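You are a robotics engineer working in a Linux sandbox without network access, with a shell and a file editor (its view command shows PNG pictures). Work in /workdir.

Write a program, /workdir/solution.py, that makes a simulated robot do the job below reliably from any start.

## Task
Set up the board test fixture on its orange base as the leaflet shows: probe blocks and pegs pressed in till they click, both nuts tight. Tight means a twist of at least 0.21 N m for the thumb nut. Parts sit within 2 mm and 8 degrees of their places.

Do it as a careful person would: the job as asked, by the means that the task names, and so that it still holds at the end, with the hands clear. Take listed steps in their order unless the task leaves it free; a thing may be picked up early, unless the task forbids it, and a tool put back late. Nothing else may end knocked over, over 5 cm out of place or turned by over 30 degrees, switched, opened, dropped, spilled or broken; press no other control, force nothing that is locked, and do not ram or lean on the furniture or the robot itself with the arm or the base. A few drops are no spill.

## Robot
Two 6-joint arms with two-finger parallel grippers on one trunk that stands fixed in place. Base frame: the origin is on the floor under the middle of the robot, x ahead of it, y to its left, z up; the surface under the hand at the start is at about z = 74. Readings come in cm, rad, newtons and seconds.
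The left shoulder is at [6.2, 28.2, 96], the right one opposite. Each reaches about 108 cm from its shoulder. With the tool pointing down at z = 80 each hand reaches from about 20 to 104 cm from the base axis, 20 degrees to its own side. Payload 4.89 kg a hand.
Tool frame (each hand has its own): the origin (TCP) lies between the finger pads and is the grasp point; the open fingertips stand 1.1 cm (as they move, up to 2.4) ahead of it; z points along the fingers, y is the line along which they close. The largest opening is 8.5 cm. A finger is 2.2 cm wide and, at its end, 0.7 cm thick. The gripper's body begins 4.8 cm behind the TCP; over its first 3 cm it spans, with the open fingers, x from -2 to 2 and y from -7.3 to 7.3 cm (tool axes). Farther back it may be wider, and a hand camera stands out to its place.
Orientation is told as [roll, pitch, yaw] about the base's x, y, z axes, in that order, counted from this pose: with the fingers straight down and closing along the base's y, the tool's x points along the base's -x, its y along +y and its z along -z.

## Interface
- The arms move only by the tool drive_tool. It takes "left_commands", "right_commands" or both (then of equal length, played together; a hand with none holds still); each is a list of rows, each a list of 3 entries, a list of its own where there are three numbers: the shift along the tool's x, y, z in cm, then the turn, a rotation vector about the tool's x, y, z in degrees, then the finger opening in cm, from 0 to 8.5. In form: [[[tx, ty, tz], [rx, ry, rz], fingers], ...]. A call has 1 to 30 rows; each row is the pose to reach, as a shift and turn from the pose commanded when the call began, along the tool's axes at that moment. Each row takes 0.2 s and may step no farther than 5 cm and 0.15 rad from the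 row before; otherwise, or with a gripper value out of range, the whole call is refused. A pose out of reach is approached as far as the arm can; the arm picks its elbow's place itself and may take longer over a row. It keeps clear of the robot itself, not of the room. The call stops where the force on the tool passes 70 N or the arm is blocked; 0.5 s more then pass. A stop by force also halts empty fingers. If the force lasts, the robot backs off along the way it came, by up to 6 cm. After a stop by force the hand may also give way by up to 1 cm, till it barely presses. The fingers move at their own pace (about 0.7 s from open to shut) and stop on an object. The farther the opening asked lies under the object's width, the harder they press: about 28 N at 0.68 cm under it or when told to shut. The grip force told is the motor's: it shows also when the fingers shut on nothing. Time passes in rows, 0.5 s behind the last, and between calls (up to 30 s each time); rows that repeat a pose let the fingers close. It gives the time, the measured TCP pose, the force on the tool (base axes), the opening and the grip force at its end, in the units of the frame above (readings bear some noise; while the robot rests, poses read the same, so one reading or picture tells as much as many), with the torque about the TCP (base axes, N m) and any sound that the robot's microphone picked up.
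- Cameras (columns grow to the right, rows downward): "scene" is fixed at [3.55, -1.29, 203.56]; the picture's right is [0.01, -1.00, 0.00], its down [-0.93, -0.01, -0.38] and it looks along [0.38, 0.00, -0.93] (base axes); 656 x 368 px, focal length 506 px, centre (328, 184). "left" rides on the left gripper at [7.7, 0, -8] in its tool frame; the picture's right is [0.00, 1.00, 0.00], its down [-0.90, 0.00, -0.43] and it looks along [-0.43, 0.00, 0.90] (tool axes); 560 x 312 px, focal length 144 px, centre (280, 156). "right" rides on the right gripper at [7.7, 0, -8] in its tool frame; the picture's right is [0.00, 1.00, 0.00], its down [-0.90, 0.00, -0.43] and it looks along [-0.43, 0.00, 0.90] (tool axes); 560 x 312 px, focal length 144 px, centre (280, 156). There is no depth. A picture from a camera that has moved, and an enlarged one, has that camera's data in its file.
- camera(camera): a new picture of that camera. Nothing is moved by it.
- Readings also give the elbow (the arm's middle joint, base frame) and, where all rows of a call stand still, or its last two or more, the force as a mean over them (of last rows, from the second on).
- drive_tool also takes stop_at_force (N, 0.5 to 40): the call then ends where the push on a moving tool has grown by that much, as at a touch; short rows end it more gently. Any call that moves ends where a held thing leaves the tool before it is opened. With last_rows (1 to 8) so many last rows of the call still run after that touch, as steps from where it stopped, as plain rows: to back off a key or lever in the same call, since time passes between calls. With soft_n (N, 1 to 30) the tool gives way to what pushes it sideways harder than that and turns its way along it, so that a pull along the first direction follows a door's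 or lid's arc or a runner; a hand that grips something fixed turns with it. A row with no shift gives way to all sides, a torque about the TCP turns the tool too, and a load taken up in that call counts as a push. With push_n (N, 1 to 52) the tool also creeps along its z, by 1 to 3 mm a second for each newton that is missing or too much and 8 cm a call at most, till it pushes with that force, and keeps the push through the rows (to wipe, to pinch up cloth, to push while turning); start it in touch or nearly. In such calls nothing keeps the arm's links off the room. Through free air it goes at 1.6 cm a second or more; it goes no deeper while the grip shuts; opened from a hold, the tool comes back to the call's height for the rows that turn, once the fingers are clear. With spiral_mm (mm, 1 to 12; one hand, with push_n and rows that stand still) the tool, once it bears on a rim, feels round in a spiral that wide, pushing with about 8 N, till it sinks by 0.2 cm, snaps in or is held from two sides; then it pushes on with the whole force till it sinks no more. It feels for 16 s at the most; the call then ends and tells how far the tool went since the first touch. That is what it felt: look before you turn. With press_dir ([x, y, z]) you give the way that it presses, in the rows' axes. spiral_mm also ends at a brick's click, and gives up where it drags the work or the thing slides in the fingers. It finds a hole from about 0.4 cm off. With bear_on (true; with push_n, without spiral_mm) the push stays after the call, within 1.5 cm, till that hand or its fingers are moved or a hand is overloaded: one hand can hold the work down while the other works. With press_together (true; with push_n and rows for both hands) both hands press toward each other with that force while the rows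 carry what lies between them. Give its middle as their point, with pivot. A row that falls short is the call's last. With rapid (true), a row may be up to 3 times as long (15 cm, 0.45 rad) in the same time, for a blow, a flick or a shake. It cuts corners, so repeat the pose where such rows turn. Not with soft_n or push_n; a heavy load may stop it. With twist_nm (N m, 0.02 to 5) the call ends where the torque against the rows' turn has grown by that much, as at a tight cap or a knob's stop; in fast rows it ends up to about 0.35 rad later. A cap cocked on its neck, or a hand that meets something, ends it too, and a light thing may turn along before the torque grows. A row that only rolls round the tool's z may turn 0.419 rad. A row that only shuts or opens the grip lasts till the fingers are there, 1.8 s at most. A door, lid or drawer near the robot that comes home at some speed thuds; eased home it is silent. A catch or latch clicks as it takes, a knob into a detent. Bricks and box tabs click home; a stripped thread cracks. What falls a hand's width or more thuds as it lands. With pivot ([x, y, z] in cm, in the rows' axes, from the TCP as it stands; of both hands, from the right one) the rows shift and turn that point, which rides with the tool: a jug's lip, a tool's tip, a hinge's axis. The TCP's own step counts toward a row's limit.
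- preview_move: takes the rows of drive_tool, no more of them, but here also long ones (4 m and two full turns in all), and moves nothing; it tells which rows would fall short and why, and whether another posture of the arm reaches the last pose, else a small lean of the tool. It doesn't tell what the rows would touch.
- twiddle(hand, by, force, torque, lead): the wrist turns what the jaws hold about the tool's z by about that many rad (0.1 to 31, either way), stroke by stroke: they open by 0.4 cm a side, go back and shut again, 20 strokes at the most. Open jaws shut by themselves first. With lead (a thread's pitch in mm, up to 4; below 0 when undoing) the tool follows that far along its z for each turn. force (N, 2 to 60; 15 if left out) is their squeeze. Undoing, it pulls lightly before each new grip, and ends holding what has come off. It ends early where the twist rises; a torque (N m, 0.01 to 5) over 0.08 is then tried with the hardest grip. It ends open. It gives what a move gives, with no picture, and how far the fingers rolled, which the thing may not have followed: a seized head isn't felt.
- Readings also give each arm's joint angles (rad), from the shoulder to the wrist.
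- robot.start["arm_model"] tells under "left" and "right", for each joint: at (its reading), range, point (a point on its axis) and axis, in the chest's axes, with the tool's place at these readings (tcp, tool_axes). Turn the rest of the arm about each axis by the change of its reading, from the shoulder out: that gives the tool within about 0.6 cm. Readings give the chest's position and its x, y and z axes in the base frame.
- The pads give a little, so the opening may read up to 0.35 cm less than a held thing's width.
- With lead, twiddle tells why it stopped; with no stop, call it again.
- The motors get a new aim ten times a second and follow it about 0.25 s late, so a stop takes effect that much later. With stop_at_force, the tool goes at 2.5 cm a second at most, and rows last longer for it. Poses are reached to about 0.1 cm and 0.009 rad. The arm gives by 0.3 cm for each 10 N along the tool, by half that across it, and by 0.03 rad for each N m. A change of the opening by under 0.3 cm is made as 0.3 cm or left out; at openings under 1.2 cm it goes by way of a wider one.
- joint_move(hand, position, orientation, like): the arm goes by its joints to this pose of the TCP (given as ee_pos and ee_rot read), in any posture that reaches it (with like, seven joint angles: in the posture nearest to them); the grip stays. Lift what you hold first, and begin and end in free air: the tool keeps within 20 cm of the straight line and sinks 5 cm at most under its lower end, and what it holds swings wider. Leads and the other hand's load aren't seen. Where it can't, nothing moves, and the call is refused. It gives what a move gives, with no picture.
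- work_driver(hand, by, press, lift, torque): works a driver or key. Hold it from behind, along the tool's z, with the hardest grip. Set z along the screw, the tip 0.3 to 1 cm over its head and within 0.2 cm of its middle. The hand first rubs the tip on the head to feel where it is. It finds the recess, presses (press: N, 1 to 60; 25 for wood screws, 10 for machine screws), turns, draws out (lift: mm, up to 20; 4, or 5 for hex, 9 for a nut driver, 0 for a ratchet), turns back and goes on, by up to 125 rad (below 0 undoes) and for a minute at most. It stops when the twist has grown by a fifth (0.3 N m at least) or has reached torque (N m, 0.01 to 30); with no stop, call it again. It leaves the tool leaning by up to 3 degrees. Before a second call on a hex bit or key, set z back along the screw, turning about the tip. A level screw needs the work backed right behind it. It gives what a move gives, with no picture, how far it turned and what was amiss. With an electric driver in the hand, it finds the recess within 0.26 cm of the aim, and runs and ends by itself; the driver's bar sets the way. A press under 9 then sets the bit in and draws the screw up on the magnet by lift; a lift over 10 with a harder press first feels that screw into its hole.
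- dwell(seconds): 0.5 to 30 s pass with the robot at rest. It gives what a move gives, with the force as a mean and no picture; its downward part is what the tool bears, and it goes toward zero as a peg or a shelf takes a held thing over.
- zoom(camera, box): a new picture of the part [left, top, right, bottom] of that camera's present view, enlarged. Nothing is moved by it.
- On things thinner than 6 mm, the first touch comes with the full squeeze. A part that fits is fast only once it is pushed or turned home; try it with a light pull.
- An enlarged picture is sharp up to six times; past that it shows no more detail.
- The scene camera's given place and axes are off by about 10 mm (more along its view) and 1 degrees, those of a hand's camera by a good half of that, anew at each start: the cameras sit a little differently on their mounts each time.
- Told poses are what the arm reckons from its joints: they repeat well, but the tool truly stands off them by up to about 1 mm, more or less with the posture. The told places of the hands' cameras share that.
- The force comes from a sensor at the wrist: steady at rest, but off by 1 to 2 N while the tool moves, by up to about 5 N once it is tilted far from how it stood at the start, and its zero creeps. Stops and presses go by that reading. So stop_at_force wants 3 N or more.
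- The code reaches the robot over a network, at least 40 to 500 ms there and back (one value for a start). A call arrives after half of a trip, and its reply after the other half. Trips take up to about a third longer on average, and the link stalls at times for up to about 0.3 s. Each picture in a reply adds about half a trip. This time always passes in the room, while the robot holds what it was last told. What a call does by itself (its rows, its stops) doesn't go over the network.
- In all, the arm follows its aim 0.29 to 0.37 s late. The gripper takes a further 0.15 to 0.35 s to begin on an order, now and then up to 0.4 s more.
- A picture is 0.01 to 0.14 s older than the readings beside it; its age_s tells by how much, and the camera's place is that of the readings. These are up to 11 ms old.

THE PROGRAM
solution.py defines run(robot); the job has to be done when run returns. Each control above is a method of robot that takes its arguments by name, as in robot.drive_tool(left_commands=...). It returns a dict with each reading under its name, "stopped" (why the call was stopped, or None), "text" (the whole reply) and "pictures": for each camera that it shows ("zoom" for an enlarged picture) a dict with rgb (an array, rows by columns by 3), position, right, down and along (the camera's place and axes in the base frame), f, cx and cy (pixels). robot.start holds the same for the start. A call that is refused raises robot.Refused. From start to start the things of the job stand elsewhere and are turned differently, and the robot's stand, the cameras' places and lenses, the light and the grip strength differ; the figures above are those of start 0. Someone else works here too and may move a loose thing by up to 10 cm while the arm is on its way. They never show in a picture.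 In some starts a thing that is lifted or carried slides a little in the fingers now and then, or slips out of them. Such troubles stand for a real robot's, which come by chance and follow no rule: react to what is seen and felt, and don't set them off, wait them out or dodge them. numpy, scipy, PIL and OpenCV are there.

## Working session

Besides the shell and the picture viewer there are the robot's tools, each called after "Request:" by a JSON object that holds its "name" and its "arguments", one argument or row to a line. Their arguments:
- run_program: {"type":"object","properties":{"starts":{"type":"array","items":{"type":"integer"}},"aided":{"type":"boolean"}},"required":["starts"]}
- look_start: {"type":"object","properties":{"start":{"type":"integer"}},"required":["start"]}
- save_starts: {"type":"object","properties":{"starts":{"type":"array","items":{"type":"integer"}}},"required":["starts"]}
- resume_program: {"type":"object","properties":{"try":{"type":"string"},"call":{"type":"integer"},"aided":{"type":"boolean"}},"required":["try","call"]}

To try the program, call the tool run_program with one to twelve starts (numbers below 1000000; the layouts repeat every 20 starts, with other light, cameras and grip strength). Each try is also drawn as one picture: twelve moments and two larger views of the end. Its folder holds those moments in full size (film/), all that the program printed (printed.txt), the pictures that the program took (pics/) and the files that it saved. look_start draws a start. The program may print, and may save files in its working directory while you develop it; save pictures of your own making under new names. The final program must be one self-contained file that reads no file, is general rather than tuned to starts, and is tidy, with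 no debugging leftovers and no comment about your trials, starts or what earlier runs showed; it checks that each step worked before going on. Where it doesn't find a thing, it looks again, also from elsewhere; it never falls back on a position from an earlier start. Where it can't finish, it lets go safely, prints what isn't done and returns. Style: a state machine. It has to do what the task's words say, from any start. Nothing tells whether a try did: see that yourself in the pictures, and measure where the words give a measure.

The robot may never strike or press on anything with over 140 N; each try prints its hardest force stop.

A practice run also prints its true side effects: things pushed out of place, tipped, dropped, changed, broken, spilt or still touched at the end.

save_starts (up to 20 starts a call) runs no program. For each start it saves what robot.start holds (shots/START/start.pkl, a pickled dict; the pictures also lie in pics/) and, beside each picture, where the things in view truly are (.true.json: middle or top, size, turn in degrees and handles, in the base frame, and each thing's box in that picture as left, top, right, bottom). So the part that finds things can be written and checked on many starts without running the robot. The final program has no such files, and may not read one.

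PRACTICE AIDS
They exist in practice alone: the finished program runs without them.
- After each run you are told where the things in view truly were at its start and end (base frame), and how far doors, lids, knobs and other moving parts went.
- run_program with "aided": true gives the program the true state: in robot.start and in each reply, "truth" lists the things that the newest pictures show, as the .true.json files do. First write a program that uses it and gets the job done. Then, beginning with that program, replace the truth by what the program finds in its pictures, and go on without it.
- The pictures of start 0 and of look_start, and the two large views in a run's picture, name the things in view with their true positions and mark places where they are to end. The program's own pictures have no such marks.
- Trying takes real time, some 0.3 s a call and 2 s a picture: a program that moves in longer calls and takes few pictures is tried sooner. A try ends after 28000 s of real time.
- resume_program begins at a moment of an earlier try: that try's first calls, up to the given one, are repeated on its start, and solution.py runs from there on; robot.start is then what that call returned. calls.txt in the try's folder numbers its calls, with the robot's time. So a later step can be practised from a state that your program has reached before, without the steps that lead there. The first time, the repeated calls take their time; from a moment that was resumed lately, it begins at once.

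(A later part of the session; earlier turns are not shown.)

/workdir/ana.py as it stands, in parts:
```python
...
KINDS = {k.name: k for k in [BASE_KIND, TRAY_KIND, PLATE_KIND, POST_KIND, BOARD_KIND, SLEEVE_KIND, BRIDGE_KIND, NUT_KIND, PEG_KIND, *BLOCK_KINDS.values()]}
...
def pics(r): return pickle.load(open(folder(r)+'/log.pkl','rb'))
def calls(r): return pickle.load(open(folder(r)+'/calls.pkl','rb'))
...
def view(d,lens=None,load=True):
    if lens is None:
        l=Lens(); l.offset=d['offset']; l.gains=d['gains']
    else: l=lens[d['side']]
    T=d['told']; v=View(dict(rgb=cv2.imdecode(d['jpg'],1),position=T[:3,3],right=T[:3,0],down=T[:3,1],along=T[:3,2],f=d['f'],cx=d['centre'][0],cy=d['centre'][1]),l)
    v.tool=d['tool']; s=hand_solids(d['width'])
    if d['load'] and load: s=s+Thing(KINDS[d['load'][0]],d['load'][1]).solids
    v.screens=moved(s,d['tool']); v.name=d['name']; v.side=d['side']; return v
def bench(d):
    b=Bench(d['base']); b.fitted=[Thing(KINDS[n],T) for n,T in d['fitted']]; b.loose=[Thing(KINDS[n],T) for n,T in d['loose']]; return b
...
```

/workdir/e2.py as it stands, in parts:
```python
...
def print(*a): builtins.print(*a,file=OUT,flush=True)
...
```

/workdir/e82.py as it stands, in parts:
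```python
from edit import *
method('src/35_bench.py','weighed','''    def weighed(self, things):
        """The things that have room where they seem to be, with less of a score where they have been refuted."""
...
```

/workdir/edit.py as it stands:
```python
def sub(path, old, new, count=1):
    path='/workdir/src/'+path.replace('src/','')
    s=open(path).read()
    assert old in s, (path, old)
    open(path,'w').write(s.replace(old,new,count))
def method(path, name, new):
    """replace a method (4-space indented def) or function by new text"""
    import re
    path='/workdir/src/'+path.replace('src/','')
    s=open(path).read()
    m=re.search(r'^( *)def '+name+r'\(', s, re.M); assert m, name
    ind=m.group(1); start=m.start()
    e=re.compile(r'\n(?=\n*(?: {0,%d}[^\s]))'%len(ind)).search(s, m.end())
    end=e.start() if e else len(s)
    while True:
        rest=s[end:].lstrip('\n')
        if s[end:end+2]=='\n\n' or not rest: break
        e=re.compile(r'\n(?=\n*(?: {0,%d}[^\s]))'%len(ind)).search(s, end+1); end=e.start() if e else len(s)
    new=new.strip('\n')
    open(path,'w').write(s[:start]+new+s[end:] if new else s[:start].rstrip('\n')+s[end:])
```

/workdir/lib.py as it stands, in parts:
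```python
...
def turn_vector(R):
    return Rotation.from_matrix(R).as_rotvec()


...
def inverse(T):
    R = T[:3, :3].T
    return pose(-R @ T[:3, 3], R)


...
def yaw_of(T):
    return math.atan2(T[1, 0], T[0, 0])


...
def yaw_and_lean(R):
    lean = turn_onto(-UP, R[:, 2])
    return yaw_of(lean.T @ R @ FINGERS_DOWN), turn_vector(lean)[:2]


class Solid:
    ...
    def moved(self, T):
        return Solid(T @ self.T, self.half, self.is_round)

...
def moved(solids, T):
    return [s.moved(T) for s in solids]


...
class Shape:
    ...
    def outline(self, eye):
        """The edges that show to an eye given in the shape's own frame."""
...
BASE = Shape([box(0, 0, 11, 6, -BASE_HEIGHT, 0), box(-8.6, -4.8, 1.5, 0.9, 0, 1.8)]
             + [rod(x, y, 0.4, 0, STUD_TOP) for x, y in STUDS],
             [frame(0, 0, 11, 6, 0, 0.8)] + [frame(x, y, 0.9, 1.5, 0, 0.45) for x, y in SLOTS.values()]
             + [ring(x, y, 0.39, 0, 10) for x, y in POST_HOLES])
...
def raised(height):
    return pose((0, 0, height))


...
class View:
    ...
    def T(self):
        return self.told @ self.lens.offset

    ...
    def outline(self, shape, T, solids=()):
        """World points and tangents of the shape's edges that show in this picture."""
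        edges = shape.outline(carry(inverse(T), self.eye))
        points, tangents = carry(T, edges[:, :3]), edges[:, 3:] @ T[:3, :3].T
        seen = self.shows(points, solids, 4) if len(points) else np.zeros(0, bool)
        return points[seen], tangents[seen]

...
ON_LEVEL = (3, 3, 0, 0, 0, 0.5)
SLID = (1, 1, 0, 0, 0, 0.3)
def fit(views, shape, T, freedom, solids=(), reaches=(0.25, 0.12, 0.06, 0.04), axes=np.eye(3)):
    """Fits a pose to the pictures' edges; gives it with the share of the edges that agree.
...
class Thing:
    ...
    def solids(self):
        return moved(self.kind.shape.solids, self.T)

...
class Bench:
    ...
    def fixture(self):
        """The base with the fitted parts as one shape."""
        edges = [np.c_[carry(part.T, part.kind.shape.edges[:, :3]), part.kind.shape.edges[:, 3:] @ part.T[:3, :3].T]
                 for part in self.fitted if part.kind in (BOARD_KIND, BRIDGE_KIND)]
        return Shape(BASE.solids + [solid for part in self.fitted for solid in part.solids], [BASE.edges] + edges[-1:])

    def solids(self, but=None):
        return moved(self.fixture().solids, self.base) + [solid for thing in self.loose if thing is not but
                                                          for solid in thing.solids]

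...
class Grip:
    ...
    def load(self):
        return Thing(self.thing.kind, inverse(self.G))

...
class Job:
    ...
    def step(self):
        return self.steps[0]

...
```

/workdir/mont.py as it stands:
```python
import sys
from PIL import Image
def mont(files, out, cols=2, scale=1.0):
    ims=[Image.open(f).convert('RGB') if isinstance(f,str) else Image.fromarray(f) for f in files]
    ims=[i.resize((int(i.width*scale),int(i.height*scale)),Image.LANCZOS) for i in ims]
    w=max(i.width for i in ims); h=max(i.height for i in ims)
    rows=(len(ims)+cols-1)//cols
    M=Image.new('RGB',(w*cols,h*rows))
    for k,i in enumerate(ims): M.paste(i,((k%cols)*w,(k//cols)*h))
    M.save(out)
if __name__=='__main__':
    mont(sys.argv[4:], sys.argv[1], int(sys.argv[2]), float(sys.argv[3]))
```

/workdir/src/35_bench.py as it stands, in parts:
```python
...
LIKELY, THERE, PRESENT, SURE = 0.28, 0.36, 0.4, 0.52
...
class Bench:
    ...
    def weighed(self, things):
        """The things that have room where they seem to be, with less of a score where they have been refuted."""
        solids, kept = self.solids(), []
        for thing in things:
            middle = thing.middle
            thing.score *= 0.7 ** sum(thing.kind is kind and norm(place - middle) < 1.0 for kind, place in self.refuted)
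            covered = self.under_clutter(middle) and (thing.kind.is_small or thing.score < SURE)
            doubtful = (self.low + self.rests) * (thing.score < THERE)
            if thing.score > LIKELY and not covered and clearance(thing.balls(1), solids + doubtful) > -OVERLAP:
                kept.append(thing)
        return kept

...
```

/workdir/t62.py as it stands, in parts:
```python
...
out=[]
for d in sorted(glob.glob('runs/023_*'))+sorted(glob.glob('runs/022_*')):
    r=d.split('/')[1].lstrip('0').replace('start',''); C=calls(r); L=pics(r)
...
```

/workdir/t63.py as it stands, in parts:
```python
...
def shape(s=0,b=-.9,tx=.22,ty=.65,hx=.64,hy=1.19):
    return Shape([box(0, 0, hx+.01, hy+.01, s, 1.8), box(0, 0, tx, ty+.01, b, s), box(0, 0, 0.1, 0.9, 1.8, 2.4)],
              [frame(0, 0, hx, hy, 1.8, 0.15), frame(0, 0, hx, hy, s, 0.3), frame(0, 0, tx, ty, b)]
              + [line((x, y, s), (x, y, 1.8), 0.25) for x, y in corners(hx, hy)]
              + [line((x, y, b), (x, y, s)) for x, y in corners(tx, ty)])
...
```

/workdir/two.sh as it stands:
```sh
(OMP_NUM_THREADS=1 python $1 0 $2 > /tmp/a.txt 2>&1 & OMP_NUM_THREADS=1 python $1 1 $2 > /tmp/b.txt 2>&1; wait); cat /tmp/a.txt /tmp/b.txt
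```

```bash
cd /workdir; python - <<'E'
from edit import *
sub('src/35_bench.py','doubtful = (self.low + self.rests) * (thing.score < THERE)','doubtful = self.low + self.rests if thing.score < THERE else []')
E
grep -n "\] \* \|) \* (" src/*.py | grep -v "np\.\|@" | cut -c1-170 | head -20; awk '/== choose \[bridge/{f=1} f' runs/024_start75/log.txt | cut -c1-230 | head -60
```

```text
src/10_parts.py:37:                    edges.append(line((x, y, z0), (x, y, z1), 0.2)[:, :] * [1, 1, 1, side, side, side])
src/10_parts.py:197:        half += [(x, (y + 2.1) * (1 - s) + 5.9 * s, (tip - 5.0) * (1 - s) + (tip - 9.6) * s, 1.05)
src/10_parts.py:199:        half += [(x, (y + 0.75) * (1 - s) + 1.4 * s, (tip - 4.5) * (1 - s) - 7.5 * s, 0.85) for x in (-1.2, 0, 1.2)]
src/20_vision.py:101:        across = t[..., 0] * n[..., 0] ** 2 + 2 * t[..., 1] * n[..., 0] * n[..., 1] + t[..., 2] * n[..., 1] ** 2
src/20_vision.py:110:        grid = uv[:, None] + s[None, :, None] * n[:, None]
src/20_vision.py:121:        return uv + offset[:, None] * n, n, weight
src/20_vision.py:167:                miss = ((q[:, :2] / q[:, 2:] * view.f + view.centre - uv) * n).sum(1)
src/30_find.py:125:        return [self.xy[labels == k] for k in order if stats[k, 4] * self.pitch ** 2 >= least]
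src/30_find.py:151:            field[window] += weight * near * edge / (9 * (step + 1e-6) * (step + 0.05))
src/30_find.py:158:    return shifted(rest, -carry(rest, kind.shape.middle) * (1, 1, 0))
src/30_find.py:180:    best = best[:chart.size[0], :chart.size[1]] * chart.covers(support.corners())
src/35_bench.py:292:        self.free_spots = chart.xy[::14, ::14][room[::14, ::14] * chart.pitch > 4.0]
src/40_arm.py:63:        link = unit(-z[2] * e + ze * UP)
src/40_arm.py:84:        back = unit((self.root - T[:3, 3]) * (1, 1, 0))
src/40_arm.py:217:        some = {arm: (path + [path[-1]] * count)[:min(count, 20)] for arm, path in paths.items()}
src/50_job.py:27:RUN_DOWN = [(12.0, 0.24)] * 4 + [(5.0, 0.24), (3.0, 0.215), (3.0, 0.215)]  # turns, each with the twist (N m) that ends it
src/50_job.py:79:        obstacles = self.bench.obstacles(but, bold) + [SUPERSTRUCTURE.moved(self.bench.base)] * finished
src/50_job.py:153:            T = arm.within_reach(arm.viewpoint(base[:3, 3], hand_turn(yaw * arm.inward, (lean[0] * arm.inward, lean[1])), 25))
src/50_job.py:222:        sorts = [functools.cache(seats) for seats in (lambda _: [self.final_seat()] * due, self.tray_seats, self.open_seats)]
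== choose [bridge 11] t=468 cpu=41 call=278
    plan: True right bridge at [49.23  2.84 76.3 ] tilt 0 w 5.2 open 7.4 cost 0.22 final True [66.1   1.29 83.4 ]
== locate [bridge 11] t=468 cpu=41 call=278
      #279 drive_tool 15  t=472 r p=[56.17  5.12 88.47] F=[0.8 0.2 0.8] Mz=0.01 w=2.68 g=0 
      #280 pic 74 right
    refit: True bridge [49.24  2.88 76.8 ] yaw 88.1 tilt 0.0 score 0.90
    plan: True right bridge at [49.24  2.88 76.3 ] tilt 0 w 5.2 open 7.4 cost 0.06 final True [66.1   1.29 83.4 ]
      #281 drive_tool 5  t=474 r p=[49.21  2.89 81.55] F=[0.8 0.3 0.8] Mz=0.01 w=7.45 g=0 
      #282 pic 75 right
    refit: True bridge [49.25  2.89 76.8 ] yaw 88.0 tilt 0.0 score 0.91
== pick [bridge 11] t=474 cpu=41 call=282
      #283 drive_tool 1  t=476 r p=[49.21  2.91 81.06] F=[0.5 0.2 1.1] Mz=0.02 w=7.45 g=0 
      #284 drive_tool 7 {'stop_at_force': 8} t=478 r p=[49.25  2.88 77.92] F=[0.8 0.3 0.6] Mz=0.01 w=7.45 g=0 
      #285 drive_tool 1  t=479 r p=[49.24  2.87 77.91] F=[0.8 0.2 0.9] Mz=0.01 w=7.45 g=0 
      #286 drive_tool 1  t=482 r p=[49.29  2.83 77.92] F=[ 0.8 -0.5  1. ] Mz=0.01 w=5.21 g=26 
      #287 drive_tool 5  t=483 r p=[49.29  2.9  79.5 ] F=[ 0.3  0.1 -2.4] Mz=-0.01 w=5.21 g=26 
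== carry [bridge 11] t=483 cpu=42 call=287
      #288 drive_tool 11  t=486 r p=[61.6  11.63 92.31] F=[ 0.3  0.1 -2. ] Mz=0.01 w=5.21 g=27 
      #289 pic 76 right
    follow_base: True [66.11  1.26 77.2 ] yaw -147.1 tilt 0.0
      #290 drive_tool 5  t=488 r p=[66.02  1.16 88.16] F=[ 0.2  0.  -2. ] Mz=0.02 w=5.21 g=26 
== seat [bridge 11] t=488 cpu=42 call=290
      #291 drive_tool 1  t=490 r p=[66.12  1.23 87.98] F=[ 0.5 -0.2 -1.5] Mz=0.00 w=5.21 g=27 
      #292 drive_tool 23 {'stop_at_force': 7} t=493 r p=[66.13  1.27 86.44] F=[ 0.4  0.3 -0.4] Mz=0.03 w=5.21 g=27 stopped in row 14 (right hand): force; 
      #293 drive_tool 2 {'push_n': 8, 'spiral_mm': 4} t=499 r p=[66.28  1.32 85.96] F=[ 1.4  0.3 -0.6] Mz=-0.01 w=5.21 g=27 the right tool went since the first touch: [0.14, 0.06, -0.47]|stopped in row 2 (right hand): it sank and 
      #294 drive_tool 2 {'stop_at_force': 7} t=500 r p=[66.2   1.36 85.98] F=[ 0.3  1.9 -1.6] Mz=0.17 w=5.21 g=27 
      #295 drive_tool 10 {'stop_at_force': 7} t=502 r p=[66.2   1.35 85.98] F=[ 0.6  0.8 -2.7] Mz=0.03 w=5.21 g=27 stopped in row 3 (right hand): force; 
      #296 drive_tool 2 {'push_n': 8, 'spiral_mm': 4} t=507 r p=[66.2   1.53 85.86] F=[ 1.7  1.6 -2. ] Mz=-0.21 w=5.21 g=27 the right tool went since the first touch: [-0.01, 0.17, -0.1]|stopped in row 2 (right hand): it sank and 
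      #297 drive_tool 9 {'stop_at_force': 7} t=508 r p=[66.2   1.53 85.86] F=[ 0.8  0.5 -1.5] Mz=0.01 w=5.21 g=27 stopped in row 3 (right hand): force; 
      #298 drive_tool 2 {'push_n': 8, 'spiral_mm': 4} t=514 r p=[66.19  1.55 85.87] F=[ 0.5  0.3 -1.6] Mz=0.08 w=5.21 g=27 the right tool went since the first touch: [-0.01, 0.02, 0.01]|stopped in row 2 (right hand): it sank and b
      #299 drive_tool 1  t=515 r p=[66.19  1.55 85.87] F=[-0.1  0.8 -1.9] Mz=0.09 w=5.21 g=27 
      #300 drive_tool 1  t=516 r p=[66.19  1.56 85.87] F=[0.4 0.1 0.3] Mz=0.01 w=6.16 g=0 
      #301 drive_tool 3  t=518 r p=[66.18  1.54 89.49] F=[0.5 0.2 0.2] Mz=-0.02 w=6.16 g=0 
== check [bridge 11] t=518 cpu=42 call=301
      #302 pic 77 right
    misfit: None bridge [66.11  1.26 83.4 ] yaw -147.1 tilt 0.0 score 0.38
      #303 drive_tool 5  t=520 r p=[71.89 -3.3  95.14] F=[0.7 0.  0.5] Mz=0.02 w=6.16 g=0 
      #304 pic 78 right
    misfit: None bridge [66.11  1.26 83.4 ] yaw -147.1 tilt 0.0 score 0.35
!! The bridge isn't in its place; looking for it.
== survey [bridge 11] t=520 cpu=42 call=304
      #305 drive_tool 16  t=525 r p=[ 37.79 -49.84 104.09] F=[0.5 0.1 0.5] Mz=0.00 w=6.16 g=0 
      #306 drive_tool 11  t=529 r p=[ 47.9  -36.78  97.98] F=[0.1 0.3 0.7] Mz=0.01 w=6.16 g=0 
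      #307 pic 79 left
      #308 pic 80 right
      #309 drive_tool 3  t=531 r p=[ 58.86 -36.8   97.97] F=[0.7 0.2 0.3] Mz=-0.01 w=6.16 g=0 
      #310 pic 81 left
      #311 pic 82 right
      #312 drive_tool 3  t=534 r p=[ 69.86 -36.75  97.96] F=[0.6 0.1 0. ] Mz=-0.01 w=6.16 g=0 
      #313 pic 83 left
      #314 pic 84 right
      #315 drive_tool 3  t=536 r p=[ 80.73 -36.81  98.04] F=[0.8 0.4 0.3] Mz=0.00 w=6.16 g=0 
      #316 pic 85 left
      #317 pic 86 right
      #318 drive_tool 5  t=539 r p=[ 80.74 -16.77  97.99] F=[0.9 0.2 0.3] Mz=0.01 w=6.16 g=0 
      #319 pic 87 left
      #320 pic 88 right
      #321 drive_tool 3  t=542 r p=[ 69.87 -16.82  97.94] F=[0.5 0.  0.5] Mz=0.01 w=6.16 g=0 
      #322 pic 89 left
      #323 pic 90 right
```

```bash
cd /workdir; cat sh.py; python - <<'E'
import pickle,numpy as np
C=pickle.load(open('runs/024_start75/calls.pkl','rb'))
for c in C:
    if 290<=c['n']<=301: print(c['n'],np.round(c['right_ee_pos'],2),np.degrees(c['right_ee_rot']).round(2),np.round(c['right_wrist_force'],1),np.round(c['right_ft_torque'],2),(c['stopped'] or '')[:200])
    if c['n'] in (276,277,278,289,302,304):
        print(c['n'],[(t['name'],t['centre'],t.get('tilt'),t.get('turn_deg',t.get('turn'))) for t in c.get('truth',[]) if t['name'] in('fixture base','pressure bridge','spacer sleeve')])
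E
python sh.py 24_75 2 1.3 76 77 78
```

```text
import sys,pickle,glob,numpy as np,cv2
from mont import mont
from ana import folder; run=folder(sys.argv[1])
LOG=pickle.load(open(run+'/log.pkl','rb'))
cols=int(sys.argv[2]); sc=float(sys.argv[3])
sel=sys.argv[4:]
ims=[]
for k,d in enumerate(LOG):
    if not sel or str(k) in sel or d['name'] in sel or any('-' in s and s[0].isdigit() and int(s.split('-')[0])<=k<=int(s.split('-')[1]) for s in sel):
        im=np.ascontiguousarray(d['rgb'] if 'rgb' in d else cv2.imdecode(d['jpg'],1)).copy(); cv2.putText(im,f"{k} {d['name']}",(3,14),0,0.55,(255,255,0),1); ims.append(im)
print(len(LOG),len(ims)); mont(ims,'v/a.png',cols,sc)
276 [('fixture base', [66.1, 1.5, 79.6], 0, None), ('pressure bridge', [49.2, 3.0, 76.3], 0, None), ('spacer sleeve', [73.8, 6.5, 79.8], 0, None), ('spacer sleeve', [58.3, -3.5, 79.8], 0, None)]
277 [('fixture base', [66.1, 1.5, 79.6], 0, None), ('pressure bridge', [49.2, 3.0, 76.3], 0, None), ('spacer sleeve', [73.8, 6.5, 79.8], 0, None), ('spacer sleeve', [58.3, -3.5, 79.8], 0, None)]
278 [('fixture base', [66.1, 1.5, 79.6], 0, None), ('pressure bridge', [49.2, 3.0, 76.3], 0, None), ('spacer sleeve', [73.8, 6.5, 79.8], 0, None), ('spacer sleeve', [58.3, -3.5, 79.8], 0, None)]
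289 [('fixture base', [66.1, 1.5, 79.6], 0, None), ('pressure bridge', [61.7, 11.7, 90.7], 0, None), ('spacer sleeve', [73.8, 6.5, 79.8], 0, None), ('spacer sleeve', [58.3, -3.5, 79.8], 0, None)]
290 [66.02  1.16 88.16] [-0.29  0.   32.6 ] [ 0.2  0.  -2. ] [0.01 0.01 0.02] 
291 [66.12  1.23 87.98] [-0.29  0.   33.12] [ 0.5 -0.2 -1.5] [0.02 0.06 0.  ] 
292 [66.13  1.27 86.44] [-0.17  0.11 33.23] [ 0.4  0.3 -0.4] [0.04 0.02 0.03] stopped in row 14 (right hand): the force on the tool changed by as much as was asked; the commanded pose now lies on the row's line, as far along as the tool got
293 [66.28  1.32 85.96] [ 0.63  2.12 33.46] [ 1.4  0.3 -0.6] [ 0.09 -0.05 -0.01] stopped in row 2 (right hand): it sank and bears again, or is held from two sides; the commanded pose is now the measured one
294 [66.2   1.36 85.98] [-0.29  0.4  33.23] [ 0.3  1.9 -1.6] [-0.18  0.35  0.17] 
295 [66.2   1.35 85.98] [-0.23  0.29 33.29] [ 0.6  0.8 -2.7] [-0.07  0.05  0.03] stopped in row 3 (right hand): the force on the tool changed by as much as was asked; the commanded pose now lies on the row's line, as far along as the tool got
296 [66.2   1.53 85.86] [-0.52  0.34 33.92] [ 1.7  1.6 -2. ] [-0.1   0.1  -0.21] stopped in row 2 (right hand): it sank and bears again, or is held from two sides; the commanded pose is now the measured one
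297 [66.2   1.53 85.86] [-0.52  0.34 33.92] [ 0.8  0.5 -1.5] [-0.06  0.09  0.01] stopped in row 3 (right hand): the force on the tool changed by as much as was asked; the commanded pose now lies on the row's line, as far along as the tool got
298 [66.19  1.55 85.87] [-0.06 -0.11 32.09] [ 0.5  0.3 -1.6] [ 0.09 -0.01  0.08] stopped in row 2 (right hand): it sank and bears again, or is held from two sides; the commanded pose is now the measured one
299 [66.19  1.55 85.87] [-0.06 -0.11 32.09] [-0.1  0.8 -1.9] [0.05 0.04 0.09] 
300 [66.19  1.56 85.87] [-0.06 -0.11 32.09] [0.4 0.1 0.3] [0.01 0.05 0.01] 
301 [66.18  1.54 89.49] [-0.06 -0.11 32.09] [0.5 0.2 0.2] [-0.03  0.06 -0.02] 
302 [('fixture base', [66.1, 1.5, 79.6], 0, None), ('pressure bridge', [66.2, 1.6, 84.3], 8, None), ('spacer sleeve', [73.8, 6.5, 79.8], 0, None), ('spacer sleeve', [58.3, -3.5, 79.8], 0, None)]
304 [('fixture base', [66.1, 1.5, 79.6], 0, None), ('pressure bridge', [66.2, 1.6, 84.3], 8, None), ('spacer sleeve', [73.8, 6.5, 79.8], 0, None), ('spacer sleeve', [58.3, -3.5, 79.8], 0, None)]
185 3
```

View /workdir/v/a.png

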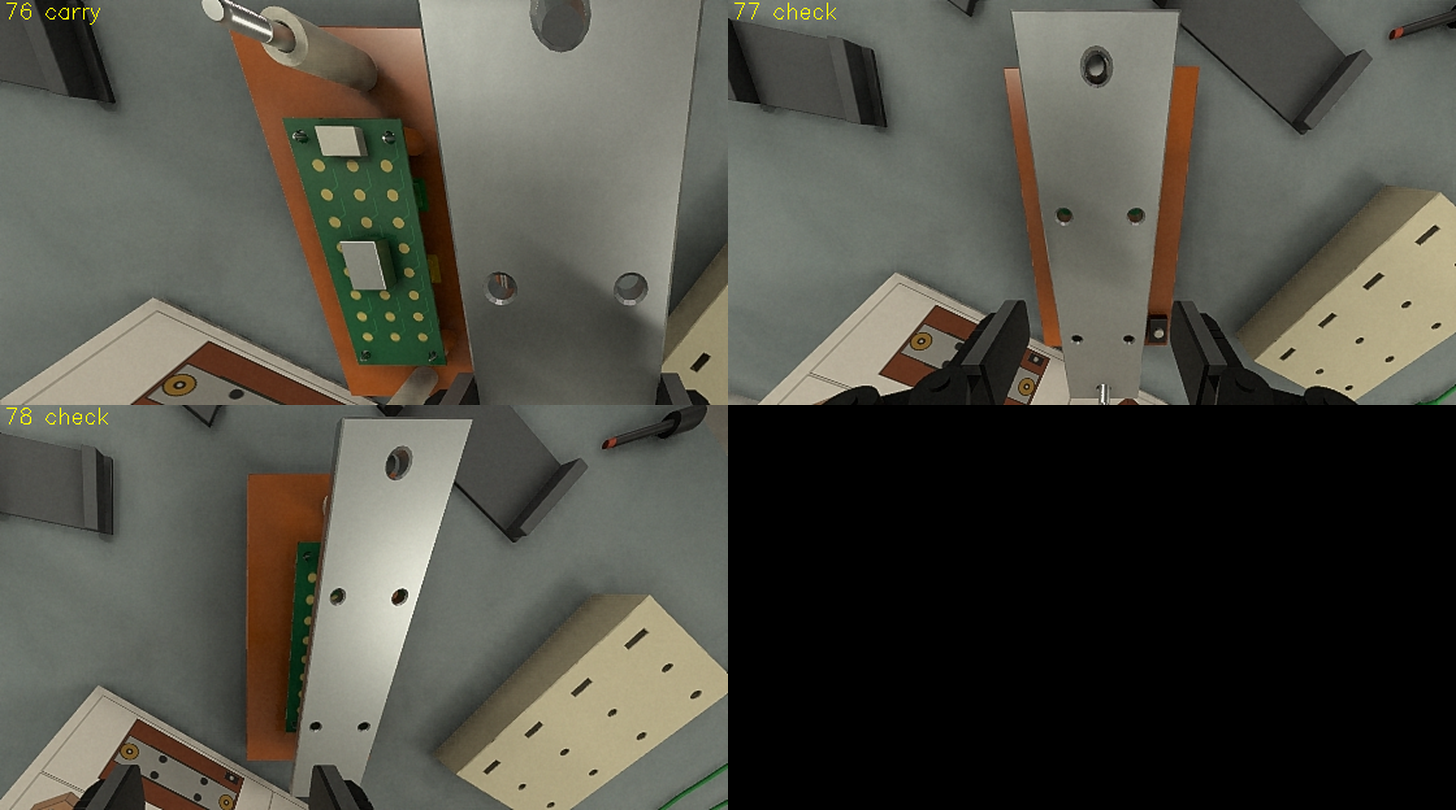

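```bash
cd /workdir; cat ana.py; cat > t77.py <<'E'
from ana import *
import re
R=collections.defaultdict(list)
for d in sorted(glob.glob('runs/024_*'))+sorted(glob.glob('runs/022_*')):
    r=d.split('/')[1].lstrip('0').replace('start',''); C={c['n']:c for c in calls(r)}; n=0; out=[]; step=''
    for l in open(d+'/log.txt'):
        m=re.match(r' +#(\d+) (pic \d+ (\w+))?',l)
        if m: n=int(m.group(1)); side=m.group(3)
        m=re.match(r'== (\w+) \[(.*) \d+\]',l)
        if m: state,step=m.groups()
        m=re.match(r' +follow_base: True \[(.*)\] yaw (\S+)',l)
        if m and state=='carry':
            t=[t for t in C[n].get('truth',[]) if t['name']=='fixture base']
            if t:
                e=np.array(m.group(1).split(),float)[:2]-t[0]['centre'][:2]; R[step.split()[-1]].append(e)
                out.append(f"{side[0]}{step.split()[-1][:2]}{e[0]*100:+.0f}{e[1]*100:+.0f}")
    print(r,' '.join(out))
for k,v in R.items(): print(k,len(v),np.mean(v,0).round(3),np.std(v,0).round(3))
E
python t77.py
```

```text
import sys,pickle,glob,numpy as np,cv2
from lib import *
from mont import mont
np.set_printoptions(precision=2,suppress=True,linewidth=190)
KINDS = {k.name: k for k in [BASE_KIND, TRAY_KIND, PLATE_KIND, POST_KIND, BOARD_KIND, SLEEVE_KIND, BRIDGE_KIND, NUT_KIND, PEG_KIND, *BLOCK_KINDS.values()]}
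def folder(r): return sorted(glob.glob(f"runs/{int(str(r).split(chr(95))[0]):03d}_start"+(str(r).split(chr(95))[1] if chr(95) in str(r) else "*")))[0]
def pics(r): return pickle.load(open(folder(r)+'/log.pkl','rb'))
def calls(r): return pickle.load(open(folder(r)+'/calls.pkl','rb'))
def P(T): return f"{T[:3,3]} yaw {np.degrees(yaw_of(T)):.1f} tilt {np.degrees(tilt_of(T)):.1f}"
def view(d,lens=None,load=True):
    if lens is None:
        l=Lens(); l.offset=d['offset']; l.gains=d['gains']
    else: l=lens[d['side']]
    T=d['told']; v=View(dict(rgb=cv2.imdecode(d['jpg'],1),position=T[:3,3],right=T[:3,0],down=T[:3,1],along=T[:3,2],f=d['f'],cx=d['centre'][0],cy=d['centre'][1]),l)
    v.tool=d['tool']; s=hand_solids(d['width'])
    if d['load'] and load: s=s+Thing(KINDS[d['load'][0]],d['load'][1]).solids
    v.screens=moved(s,d['tool']); v.name=d['name']; v.side=d['side']; return v
def bench(d):
    b=Bench(d['base']); b.fitted=[Thing(KINDS[n],T) for n,T in d['fitted']]; b.loose=[Thing(KINDS[n],T) for n,T in d['loose']]; return b
def draw(v,items=(),sc=1,txt=None,solids=()):
    im=cv2.resize(np.ascontiguousarray(v.rgb),None,fx=sc,fy=sc,interpolation=cv2.INTER_CUBIC)
    for sh,T in items:
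        Pp,_=v.outline(sh,T,solids)
        for u in v.project(Pp): cv2.circle(im,(int(u[0]*sc),int(u[1]*sc)),1,(255,0,255),-1)
    cv2.putText(im,txt or getattr(v,'name',''),(3,12),0,0.45,(255,255,0),1)
    return im
24_60 lbl-2+1 lbl-2+0 lbl-2+3 lbl-2+2 lpo-2+5 lpo+0+3 lpo+0+4 lpo-3+2 rbo-2-2 rsl-6+5 rsl-6+4 rbr-3+5 rnu-6+5 rnu-8+5 rpe+0+2 rpe+1+2 lpe+1+4 lpe+2+4
24_61 lbl-1+6 lbl-2+3 lbl-1+5 lbl-1+6 lpo-5+4 lpo+0+5 lpo+1+4 lpo+1+6 rbo-1-7 lsl+4+5 lsl+3+4 lbr-2+3 rnu-2-13 rnu-4-7 lpe+5+1 lpe-6+2 lpe-3+4 lpe-4+4
24_63 lbl-9-1 lbl-12-3 lbl-11+1 lbl-13+1 lpo-9+4 lpo-12+1 lpo-12+4 lpo-10+2 rbo-10+0 rsl-13+7 rsl-10+7 rbr-13+4 rnu-20+2 rnu-21-1 rpe-23+1 lpe-19-1 rpe-10+4 lpe-17+0
24_64 lbl-1-2 lbl+1-3 lbl+1-3 lbl-2-3 lpo+4-3 lpo+0-4 lpo+2-3 lpo+3-6 rbo-9+4 rsl-10+9 rsl-9+14 rbr-2+7 rnu-10+8 rnu-10+9 rpe-10+4 lpe+1-4 lpe+1-5 lpe+2-8
24_66 lbl+6-2 lbl+0+1 lbl+6+1 lbl+4+1 lpo+2+1 lpo+0+1 lpo+3+1 lpo+3+0 rbo-4-5 rsl+1-7 rsl+1-6 rbr+0-5 rnu-3+3 rnu-3+2 lpe-6+0 lpe-8+1 lpe-5-1 lpe-7+1
24_67 lbl-3+6 lbl-6+11 lbl-2+6 lbl-3+7 lpo-7+7 lpo-4+7 lpo-6+9 lpo-3+7 rbo+2+13 rsl+2+22 rsl+3+21 rbr+4+20 rnu+2+10 rnu-1+16 rpe+13+4 lpe+2+6 rpe+8+8 rpe+10+14
24_71 lbl+9-3 lbl+6-2 lbl+9-3 lbl+10-3 lpo+8-3 lpo+7-2 lpo+7-5 lpo+11+1 rbo+7-9 rsl+14-9 rsl+10-11 rbr+12-11 rnu-2-7 rnu-2-6 lpe+10-2 lpe+10-9 lpe+12-2 lpe+11-6
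24_72 lbl+0+1 lbl-2+5 lbl-1+5 lbl-2+6 lpo+1+1 lpo-1+5 lpo-1+4 lpo-2+4 rbo+3+4 rsl+1+8 rsl+3+6 rbr+5+7 rnu+2-2 rnu+0+2 rpe+3+2 lpe+3+2 lpe+0+3 lpe+3+0
24_74 lbl+2-11 lbl+0-9 lbl-1-11 lbl+0-11 lpo-1-10 lpo+0-8 lpo+0-9 lpo+0-10 rbo-1-7 rsl-3-11 rsl-4-10 rbr-2-13 rnu+0-1 rnu-2-3 rpe+8-3 rpe+4-4 lpe+8-5 lpe+2-6
24_75 lbl-10-4 lbl-9-3 lbl-12-4 lbl-8-5 lpo-9-3 lpo-8-3 lpo-10-5 lpo-8-1 rbo+3-18 rsl+4-27 rsl+0-21 rbr+1-24
24_77 lbl-8+8 lbl-8+4 lbl-12+7 lbl-8+10 lpo-8+11 lpo-6+11 lpo-8+6 lpo-4+8 lbo-2+3 lsl+1+2 lsl+0+5 lbr+3+6 rnu+0+4 rnu-4+2 lpe-11+3 lpe-10+6
24_79 lbl+7-9 lbl+6-7 lbl+7-7 lbl+7-6 lpo+7-9 lpo+7-8 lpo+8-5 lpo+4-5 rbo+9-18
22_21 lbl+15+4 lbl+11+6 lbl+14+7 lbl+12+7 lpo+13+8 lpo+14+3 lpo+12+1 lpo+13+7 rbo+16-4 lsl+22-1 lsl+22-5 lbr+20-2 rnu+10+0 rnu+11+3 lpe+16+5 lpe+11+6
22_22 lbl+5+4 lbl+4+4 lbl+1+4 lbl+2+4 lpo+3+2 lpo+2+5 lpo+1+6 lpo+1+4 rbo+2+5 rsl+9+4 rsl+9+5 rbr+8+7 rnu-11-1 rnu+2-2 rpe+2-12 lpe+8+7 rpe-8-4 lpe+6-6
22_25 lbl-4+3 lbl-3+6 lbl-4+5 lbl-6+7 lpo-7+4 lpo-4+5 lpo-3+2 lpo-3+3 rbo-2+12 rsl+4+17 rsl+4+19 rbr+6+19 rnu+2+4 rnu-4+4 rpe-4+7 lpe-11+1 lpe-11+1 lpe-12+1 lpe-9+4
22_27 lbl-3-1 lbl-5-5 lbl-3+0 lbl-3-2 lpo-1-4 lpo-2-1 lpo-2-1 lpo-1-2 rbo-14-4 rsl-15-6 rsl-12-6 rbr-8-4 rnu-10-3 rnu-6-2 lpe+3-2 rpe-11-2 lpe-1-11 lpe-1-1
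22_28 lbl-4-2 lbl-4-3 lbl-5-2 lbl-4+0 lpo-7-1 lpo-6+1 lpo-5-2 lpo-8-1 rbo+5+14 rsl-3+17 rsl-3+15 rbr-11+9 rnu-4+12 rnu-3+12 rpe+5+7 lpe+1-1 lpe-3+1 rpe+1+8
22_29 lbl-11+0 lbl-10-2 lbl-11-1 lbl-12+1 lpo-13+1 lpo-12+2 lpo-11+1 lpo-10+1 rbo-7+5 rsl-1+10 rsl-5+9 rbr-2+10 rnu+1+5 rnu-7+6 rpe+4+4 lpe-8-5 lpe-6+1 lpe-7+3
22_30 lbl+3-4 lbl+4+2 lbl+0-1 lbl+3-3 lpo+2-4 lpo+1-2 lpo+1-4 lpo+2-3 rbo-1-16 rsl-2-21 rsl-3-19 rbr+3-17 rnu-7-19 rnu-4-13 lpe-8-2 lpe-5-2 lpe+0-1 lpe-5-1
22_32 lbl+4-12 lbl+3-8 lbl+3-15 lbl+2-9 lpo+3-10 lpo+7-13 lpo+2-11 lpo+3-9 rbo-5-6 rsl-3-8 rsl-6-9 rbr-3-11 rnu-5-2 rnu-4+5 rpe+1-3 lpe+2-5 lpe+7-7 lpe+2-5
22_33 lbl+3-3 lbl+4-4 lbl+5-3 lbl+3-4 lpo+5-2 lpo+3-2 lpo+3-5 lpo+2-4 rbo-1-15 rsl+5-16 rsl+9-18 rbr+6-14 rnu-3-6 rnu-4-11 lpe+4+2 lpe+5+1 rpe+5-16 lpe+7+0
22_36 lbl-14-1 lbl-13+2 lbl-16+1 lbl-13-2 lpo-16-1 lpo-15+1 lpo-15+2 lpo-15+3 rbo-2+12 rsl-8+15 rsl-3+16 rbr-5+14 rnu-3+13 rnu-11+17 lpe-14+2 rpe+0+15 rpe+1+14 rpe+3+15
22_38 lbl-4-11 lbl-4-12 lbl-4-14 lbl-2-8 lpo-5-9 lpo-4-8 lpo-2-9 lpo-3-13 rbo-12+0 rsl-12-4 rsl-14-2 rbr-12-4 rnu-8-3 rnu-5+1 lpe-4-12 lpe-8-14 lpe-5-14 lpe-12-11
22_39 
block 92 [-0.01 -0.01] [0.07 0.06]
post 92 [-0.01 -0.  ] [0.07 0.06]
board 23 [-0.01 -0.02] [0.07 0.1 ]
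sleeve 44 [-0.01  0.01] [0.08 0.12]
bridge 22 [0. 0.] [0.08 0.12]
nut 42 [-0.04  0.01] [0.06 0.08]
peg 81 [-0.01 -0.  ] [0.08 0.06]
```

```bash
cd /workdir; cat > t78.py <<'E'
from ana import *
R=collections.defaultdict(list)
for d in (sorted(glob.glob('runs/024_*'))+sorted(glob.glob('runs/022_*')))[int(sys.argv[1])::2]:
    r=d.split('/')[1].lstrip('0').replace('start',''); L=pics(r)
    for name,z in (('board',2.6),('bridge',6.2)):
        p=next((p for p in L if p['name']=='check' and p['step']==name),None)
        if p is None: continue
        b=bench(p); v=view(p); k=KINDS[name]; old=b.base
        Tp,s1=fit([v],k.shape,old@raised(z),SLID,moved(BASE.solids[2:],old),reaches=(.3,.2,.1,.05))
        Tb,s2=fit([v],b.fixture(),old,ON_LEVEL,moved(k.shape.solids,Tp),reaches=(.4,.25,.12,.06))
        f=lambda T: np.r_[T[:2,3],np.degrees(yaw_of(T))]
        print(r,name,v.side[0],'part-old',f(inverse(old)@Tp),'base-old',f(inverse(old)@Tb),'part-base',f(inverse(Tb)@Tp),round(s1,2),round(s2,2),len(v.outline(b.fixture(),Tb,moved(k.shape.solids,Tp))[0]))
E
bash two.sh t78.py | sort -k2,2 -k1,1
```

```text
22_21 board r part-old [ 0.02 -0.   -0.  ] base-old [ 0.   -0.05 -0.02] part-base [0.02 0.05 0.02] 0.94 0.97 34
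22_22 board r part-old [-0.05 -0.01 -0.13] base-old [ 0.    0.   -0.12] part-base [-0.05 -0.01 -0.01] 0.69 0.97 37
22_25 board r part-old [ 0.04 -0.07  0.01] base-old [-0.   -0.03 -0.09] part-base [ 0.04 -0.04  0.1 ] 0.92 1.0 34
22_27 board r part-old [ 0.02 -0.01  0.03] base-old [0.   0.06 0.07] part-base [ 0.02 -0.07 -0.04] 0.95 1.0 35
22_28 board r part-old [ 0.12 -0.02  0.08] base-old [0.02 0.01 0.01] part-base [ 0.1  -0.03  0.07] 0.94 1.0 44
22_29 board r part-old [-0.05  0.02 -0.22] base-old [0.   0.06 0.01] part-base [-0.05 -0.04 -0.23] 0.89 0.83 41
22_30 board r part-old [-0.03  0.01  0.07] base-old [-0.    0.02  0.01] part-base [-0.03 -0.    0.06] 0.96 0.97 34
22_32 board r part-old [ 0.02 -0.05 -0.01] base-old [ 0.    0.02 -0.06] part-base [ 0.02 -0.06  0.05] 0.93 1.0 33
22_33 board r part-old [ 0.06 -0.01 -0.28] base-old [ 0.    0.07 -0.15] part-base [ 0.06 -0.08 -0.12] 0.92 1.0 33
22_36 board r part-old [-0.02 -0.03 -0.3 ] base-old [-0.    0.02 -0.33] part-base [-0.02 -0.05  0.02] 0.92 0.98 43
22_38 board r part-old [ 0.03 -0.02 -0.18] base-old [ 0.    0.04 -0.14] part-base [ 0.03 -0.06 -0.04] 0.9 1.0 35
24_60 board r part-old [-0.06 -0.08 -0.19] base-old [-0.   -0.02 -0.5 ] part-base [-0.06 -0.06  0.31] 0.9 1.0 34
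24_61 board r part-old [ 0.01  0.04 -0.19] base-old [-0.    0.02 -0.03] part-base [ 0.01  0.02 -0.16] 0.91 0.88 34
24_63 board r part-old [-0.01 -0.08 -0.19] base-old [-0.   -0.04  0.02] part-base [-0.01 -0.04 -0.21] 0.97 1.0 39
24_64 board r part-old [-0.08 -0.04 -0.04] base-old [ 0.    0.03 -0.1 ] part-base [-0.08 -0.07  0.06] 0.86 1.0 36
24_66 board r part-old [ 0.05  0.07 -0.17] base-old [ 0.    0.06 -0.07] part-base [ 0.05  0.01 -0.1 ] 0.97 1.0 33
24_67 board r part-old [-0.04  0.04  0.08] base-old [-0.    0.06 -0.05] part-base [-0.04 -0.02  0.13] 0.9 1.0 33
24_71 board r part-old [-0.    0.04 -0.12] base-old [ 0.   -0.03 -0.09] part-base [-0.    0.06 -0.03] 0.84 1.0 34
24_72 board r part-old [-0.06 -0.01 -0.36] base-old [-0.   -0.01 -0.09] part-base [-0.06 -0.01 -0.27] 0.93 1.0 38
24_74 board r part-old [ 0.08 -0.05 -0.22] base-old [-0.    0.03 -0.06] part-base [ 0.08 -0.07 -0.15] 0.94 1.0 35
24_75 board r part-old [-0.01  0.03  0.07] base-old [ 0.   -0.03  0.08] part-base [-0.01  0.06 -0.01] 0.96 1.0 33
24_77 board l part-old [ 0.04  0.01 -0.27] base-old [-0.    0.    0.03] part-base [ 0.04  0.   -0.3 ] 0.93 1.0 34
24_79 board r part-old [-0.04 -0.05  0.09] base-old [-0.    0.01  0.15] part-base [-0.04 -0.06 -0.06] 0.94 1.0 35
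22_21 bridge l part-old [-0.18 -0.07  0.12] base-old [-0.05 -0.04 -0.13] part-base [-0.13 -0.03  0.24] 0.95 0.98 51
22_22 bridge r part-old [ 0.06  0.1  -0.46] base-old [ 0.05  0.05 -0.37] part-base [ 0.01  0.05 -0.09] 0.77 0.98 56
22_25 bridge r part-old [-0.18  0.02 -0.06] base-old [-0.1   0.04  0.05] part-base [-0.08 -0.02 -0.12] 0.91 1.0 56
22_27 bridge r part-old [ 0.08 -0.18 -0.17] base-old [ 0.02 -0.21 -0.38] part-base [0.05 0.02 0.21] 0.78 0.98 48
22_28 bridge r part-old [-0.09 -0.04 -0.31] base-old [-0.05 -0.03 -0.04] part-base [-0.04 -0.01 -0.28] 0.76 0.98 57
22_29 bridge r part-old [0.1  0.05 0.02] base-old [ 0.04  0.01 -0.02] part-base [0.05 0.05 0.04] 0.89 1.0 52
22_30 bridge r part-old [ 0.03  0.08 -0.09] base-old [ 0.03  0.05 -0.14] part-base [0.   0.04 0.05] 0.87 1.0 53
22_32 bridge r part-old [-0.18 -0.04 -0.19] base-old [-0.07 -0.   -0.19] part-base [-0.11 -0.04  0.  ] 0.96 1.0 56
22_33 bridge r part-old [0.01 0.11 0.04] base-old [-0.07  0.06  0.19] part-base [ 0.08  0.05 -0.15] 0.74 1.0 47
22_36 bridge r part-old [0.08 0.02 0.15] base-old [0.03 0.06 0.09] part-base [ 0.05 -0.04  0.06] 0.87 1.0 52
22_38 bridge r part-old [-0.05  0.05 -0.12] base-old [-0.05  0.01 -0.07] part-base [ 0.    0.04 -0.04] 0.87 0.98 47
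24_60 bridge r part-old [ 0.04 -0.08 -0.2 ] base-old [ 0.08 -0.   -0.28] part-base [-0.04 -0.08  0.08] 0.93 0.98 49
24_61 bridge l part-old [0.01 0.01 0.25] base-old [-0.    0.02  0.17] part-base [ 0.02 -0.01  0.08] 0.8 0.98 54
24_63 bridge r part-old [-0.04 -0.02 -0.32] base-old [-0.03 -0.01  0.13] part-base [-0.01 -0.01 -0.46] 0.78 0.86 58
24_64 bridge r part-old [ 0.02 -0.13 -0.11] base-old [ 0.06 -0.06 -0.22] part-base [-0.04 -0.07  0.11] 0.93 1.0 57
24_66 bridge r part-old [-0.02 -0.01  0.1 ] base-old [-0.07  0.    0.15] part-base [ 0.05 -0.01 -0.05] 0.83 0.98 47
24_67 bridge r part-old [ 0.11 -0.09  0.27] base-old [ 0.09 -0.03 -0.1 ] part-base [ 0.02 -0.06  0.37] 0.94 0.96 54
24_71 bridge r part-old [-0.14 -0.14  0.05] base-old [-0.03 -0.08  0.08] part-base [-0.11 -0.06 -0.03] 0.95 0.96 52
24_72 bridge r part-old [ 0.03 -0.07 -0.09] base-old [ 0.02 -0.05  0.07] part-base [ 0.01 -0.02 -0.16] 0.93 1.0 48
24_74 bridge r part-old [-0.05 -0.01 -0.06] base-old [-0.08  0.02  0.07] part-base [ 0.03 -0.03 -0.13] 0.81 0.96 47
24_75 bridge r part-old [-0.09  0.07 -0.28] base-old [-0.09 -0.08 -0.15] part-base [-0.    0.15 -0.13] 0.22 0.95 61
24_77 bridge l part-old [-0.01 -0.03  0.12] base-old [-0.07 -0.02  0.32] part-base [ 0.06 -0.01 -0.2 ] 0.8 1.0 47
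```

```bash
cd /workdir; cat > t79.py <<'E'
from ana import *
r=sys.argv[1]; side=sys.argv[2]; L=pics(r); C={c['n']:c for c in calls(r)}
last=[p for p in L if p['side']==side][-1]; print('offset',last['offset'][:3,3],turn_vector(last['offset'][:3,:3]).round(4)*1000)
for k,p in enumerate(L[:90]):
    if p['side']!=side: continue
    p=dict(p,offset=last['offset'],gains=last['gains'])
    if p['base'] is None: p['base']=next(q['base'] for q in L if q['base'] is not None)
    b=bench(p); v=view(p); sol=[s for t in b.loose for s in t.solids]
    t=[t for t in C[p['n']].get('truth',[]) if t['name']=='fixture base']
    if not t: continue
    n=len(v.outline(b.fixture(),b.base,sol)[0])
    if n<60: continue
    T,s=fit([v],b.fixture(),b.base,ON_LEVEL,sol,reaches=(.4,.25,.12,.06))
    T2,s2=fit([v],b.fixture(),T,(3,3,3,0,0,.5),sol,reaches=(.25,.12,.06))
    print(k,p['name'],p['step'],'tool',v.tool[:3,3].round(0),'yaw %.0f'%np.degrees(yaw_and_lean(v.tool[:3,:3])[0]),'err',T[:2,3]-t[0]['centre'][:2],'%.2f'%np.degrees(yaw_of(T)),'zfree',T2[:3,3]-[*t[0]['centre'][:2],77.2],n,round(s,2))
E
OMP_NUM_THREADS=1 python t79.py 24_75 right;  OMP_NUM_THREADS=1 python t79.py 24_67 right
```

```text
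offset [0.42 0.63 1.25] [-2.   4.5 -3.7]
2 calibrate red block tool [ 54. -22. 103.] yaw 0 err [-0.01 -0.15] -147.22 zfree [ 0.   -0.13 -0.02] 172 0.85
9 calibrate red block tool [72.  2. 92.] yaw 0 err [-0.02 -0.13] -147.23 zfree [-0.02 -0.13 -0.01] 205 1.0
10 calibrate red block tool [66. -0. 93.] yaw 74 err [ 0.05 -0.15] -147.29 zfree [ 0.05 -0.14 -0.02] 205 0.99
11 calibrate red block tool [63.  2. 93.] yaw 34 err [ 0.1  -0.12] -147.26 zfree [ 0.1  -0.12 -0.01] 195 1.0
12 calibrate red block tool [67. -4. 92.] yaw -34 err [ 0.03 -0.09] -147.24 zfree [ 0.03 -0.09 -0.01] 202 1.0
13 calibrate red block tool [67.  4. 93.] yaw -75 err [ 0.04 -0.17] -147.28 zfree [ 0.04 -0.14  0.07] 206 0.96
14 calibrate red block tool [67.  2. 93.] yaw -0 err [ 0.03 -0.12] -147.24 zfree [ 0.04 -0.12 -0.04] 207 1.0
16 survey red block tool [ 51. -30.  99.] yaw -0 err [ 0.02 -0.13] -147.32 zfree [ 0.02 -0.14  0.  ] 104 0.99
22 survey red block tool [ 78. -10.  99.] yaw -0 err [ 0.   -0.12] -147.28 zfree [ 0.01 -0.13  0.03] 124 1.0
24 survey red block tool [ 64. -10.  99.] yaw -0 err [ 0.05 -0.13] -147.20 zfree [ 0.06 -0.12 -0.04] 203 0.98
26 survey red block tool [ 51. -10.  99.] yaw -0 err [ 0.07 -0.13] -147.15 zfree [ 0.07 -0.12 -0.01] 126 0.99
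64 carry board tool [73. -7. 92.] yaw 32 err [ 0.03 -0.19] -147.26 zfree [ 0.01 -0.12 -0.1 ] 114 0.87
65 check board tool [66.  1. 86.] yaw 33 err [ 0.07 -0.12] -147.19 zfree [ 0.07 -0.12 -0.02] 86 0.48
68 carry sleeve tool [68.  6. 92.] yaw 2 err [ 0.04 -0.27] -147.14 zfree [ 0.01 -0.23  0.12] 326 0.88
72 carry sleeve tool [68. -3. 92.] yaw 3 err [ 0.   -0.21] -147.23 zfree [ 0.   -0.21  0.02] 334 0.89
74 locate bridge tool [56.  5. 88.] yaw 88 err [ 0.07 -0.19] -147.10 zfree [ 0.01 -0.21  0.11] 221 0.9
75 locate bridge tool [49.  3. 82.] yaw 88 err [ 0.1  -0.15] -147.31 zfree [ 0.04 -0.18  0.1 ] 110 0.75
76 carry bridge tool [62. 12. 92.] yaw 33 err [ 0.01 -0.24] -147.09 zfree [ 0.   -0.23  0.03] 306 0.9
77 check bridge tool [66.  1. 89.] yaw 32 err [ 0.04 -0.13] -147.25 zfree [ 0.04 -0.13  0.02] 340 0.2
78 check bridge tool [72. -3. 95.] yaw 32 err [ 0.01 -0.21] -146.97 zfree [ 0.02 -0.21 -0.01] 336 0.47
88 survey bridge tool [ 81. -17.  98.] yaw -0 err [-0.02 -0.22] -147.23 zfree [-0.02 -0.23  0.01] 83 0.85
offset [0.16 0.45 0.79] [  1.4 -15.5  -0.3]
2 calibrate red block tool [ 54. -22. 103.] yaw -0 err [0.06 0.09] -89.93 zfree [ 0.08  0.16 -0.11] 208 0.9
9 calibrate red block tool [60.  3. 92.] yaw -0 err [0.02 0.13] -89.90 zfree [0.01 0.13 0.03] 180 1.0
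10 calibrate red block tool [54.  1. 93.] yaw 74 err [0.07 0.17] -90.12 zfree [0.06 0.16 0.03] 206 0.95
11 calibrate red block tool [51.  4. 93.] yaw 35 err [0.06 0.14] -89.99 zfree [ 0.06  0.14 -0.  ] 207 0.99
12 calibrate red block tool [55. -3. 92.] yaw -34 err [0.07 0.18] -89.97 zfree [0.07 0.18 0.01] 209 0.98
13 calibrate red block tool [54.  6. 93.] yaw -75 err [0.06 0.12] -90.00 zfree [0.06 0.12 0.01] 208 1.0
14 calibrate red block tool [55.  3. 93.] yaw -0 err [0.05 0.12] -89.99 zfree [0.05 0.13 0.01] 209 0.95
16 survey red block tool [ 38. -28.  99.] yaw -0 err [0.07 0.1 ] -90.09 zfree [-0.   -0.01  0.11] 88 0.98
18 survey red block tool [ 51. -28.  99.] yaw -0 err [0.   0.08] -89.74 zfree [ 0.06  0.16 -0.12] 64 0.92
22 survey red block tool [65. -8. 99.] yaw 0 err [0.01 0.15] -89.97 zfree [ 0.01  0.17 -0.07] 154 0.98
24 survey red block tool [51. -8. 99.] yaw 0 err [0.07 0.13] -89.91 zfree [ 0.09  0.14 -0.05] 210 0.97
26 survey red block tool [38. -8. 99.] yaw -0 err [0.06 0.15] -89.86 zfree [0.02 0.13 0.06] 122 0.94
71 survey board tool [ 57. -15.  98.] yaw -0 err [0.05 0.09] -89.78 zfree [0.05 0.08 0.01] 110 0.91
73 survey board tool [ 46. -15.  98.] yaw -0 err [0.02 0.1 ] -89.90 zfree [ 0.08  0.14 -0.09] 111 0.85
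78 carry board tool [65.  1. 92.] yaw -90 err [0.02 0.13] -90.04 zfree [0.06 0.15 0.07] 112 0.97
79 check board tool [54.  3. 86.] yaw -90 err [ 0.08 -0.  ] -90.08 zfree [ 0.08 -0.01 -0.03] 87 0.6
85 survey sleeve tool [ 42. -22.  98.] yaw 0 err [0.01 0.15] -89.69 zfree [-0.05  0.06  0.09] 188 0.93
87 survey sleeve tool [ 53. -22.  98.] yaw 0 err [0.02 0.18] -89.84 zfree [ 0.02  0.18 -0.  ] 158 0.88
89 survey sleeve tool [ 63. -22.  98.] yaw -0 err [0.05 0.17] -90.25 zfree [ 0.03 -0.01  0.24] 65 0.89
```

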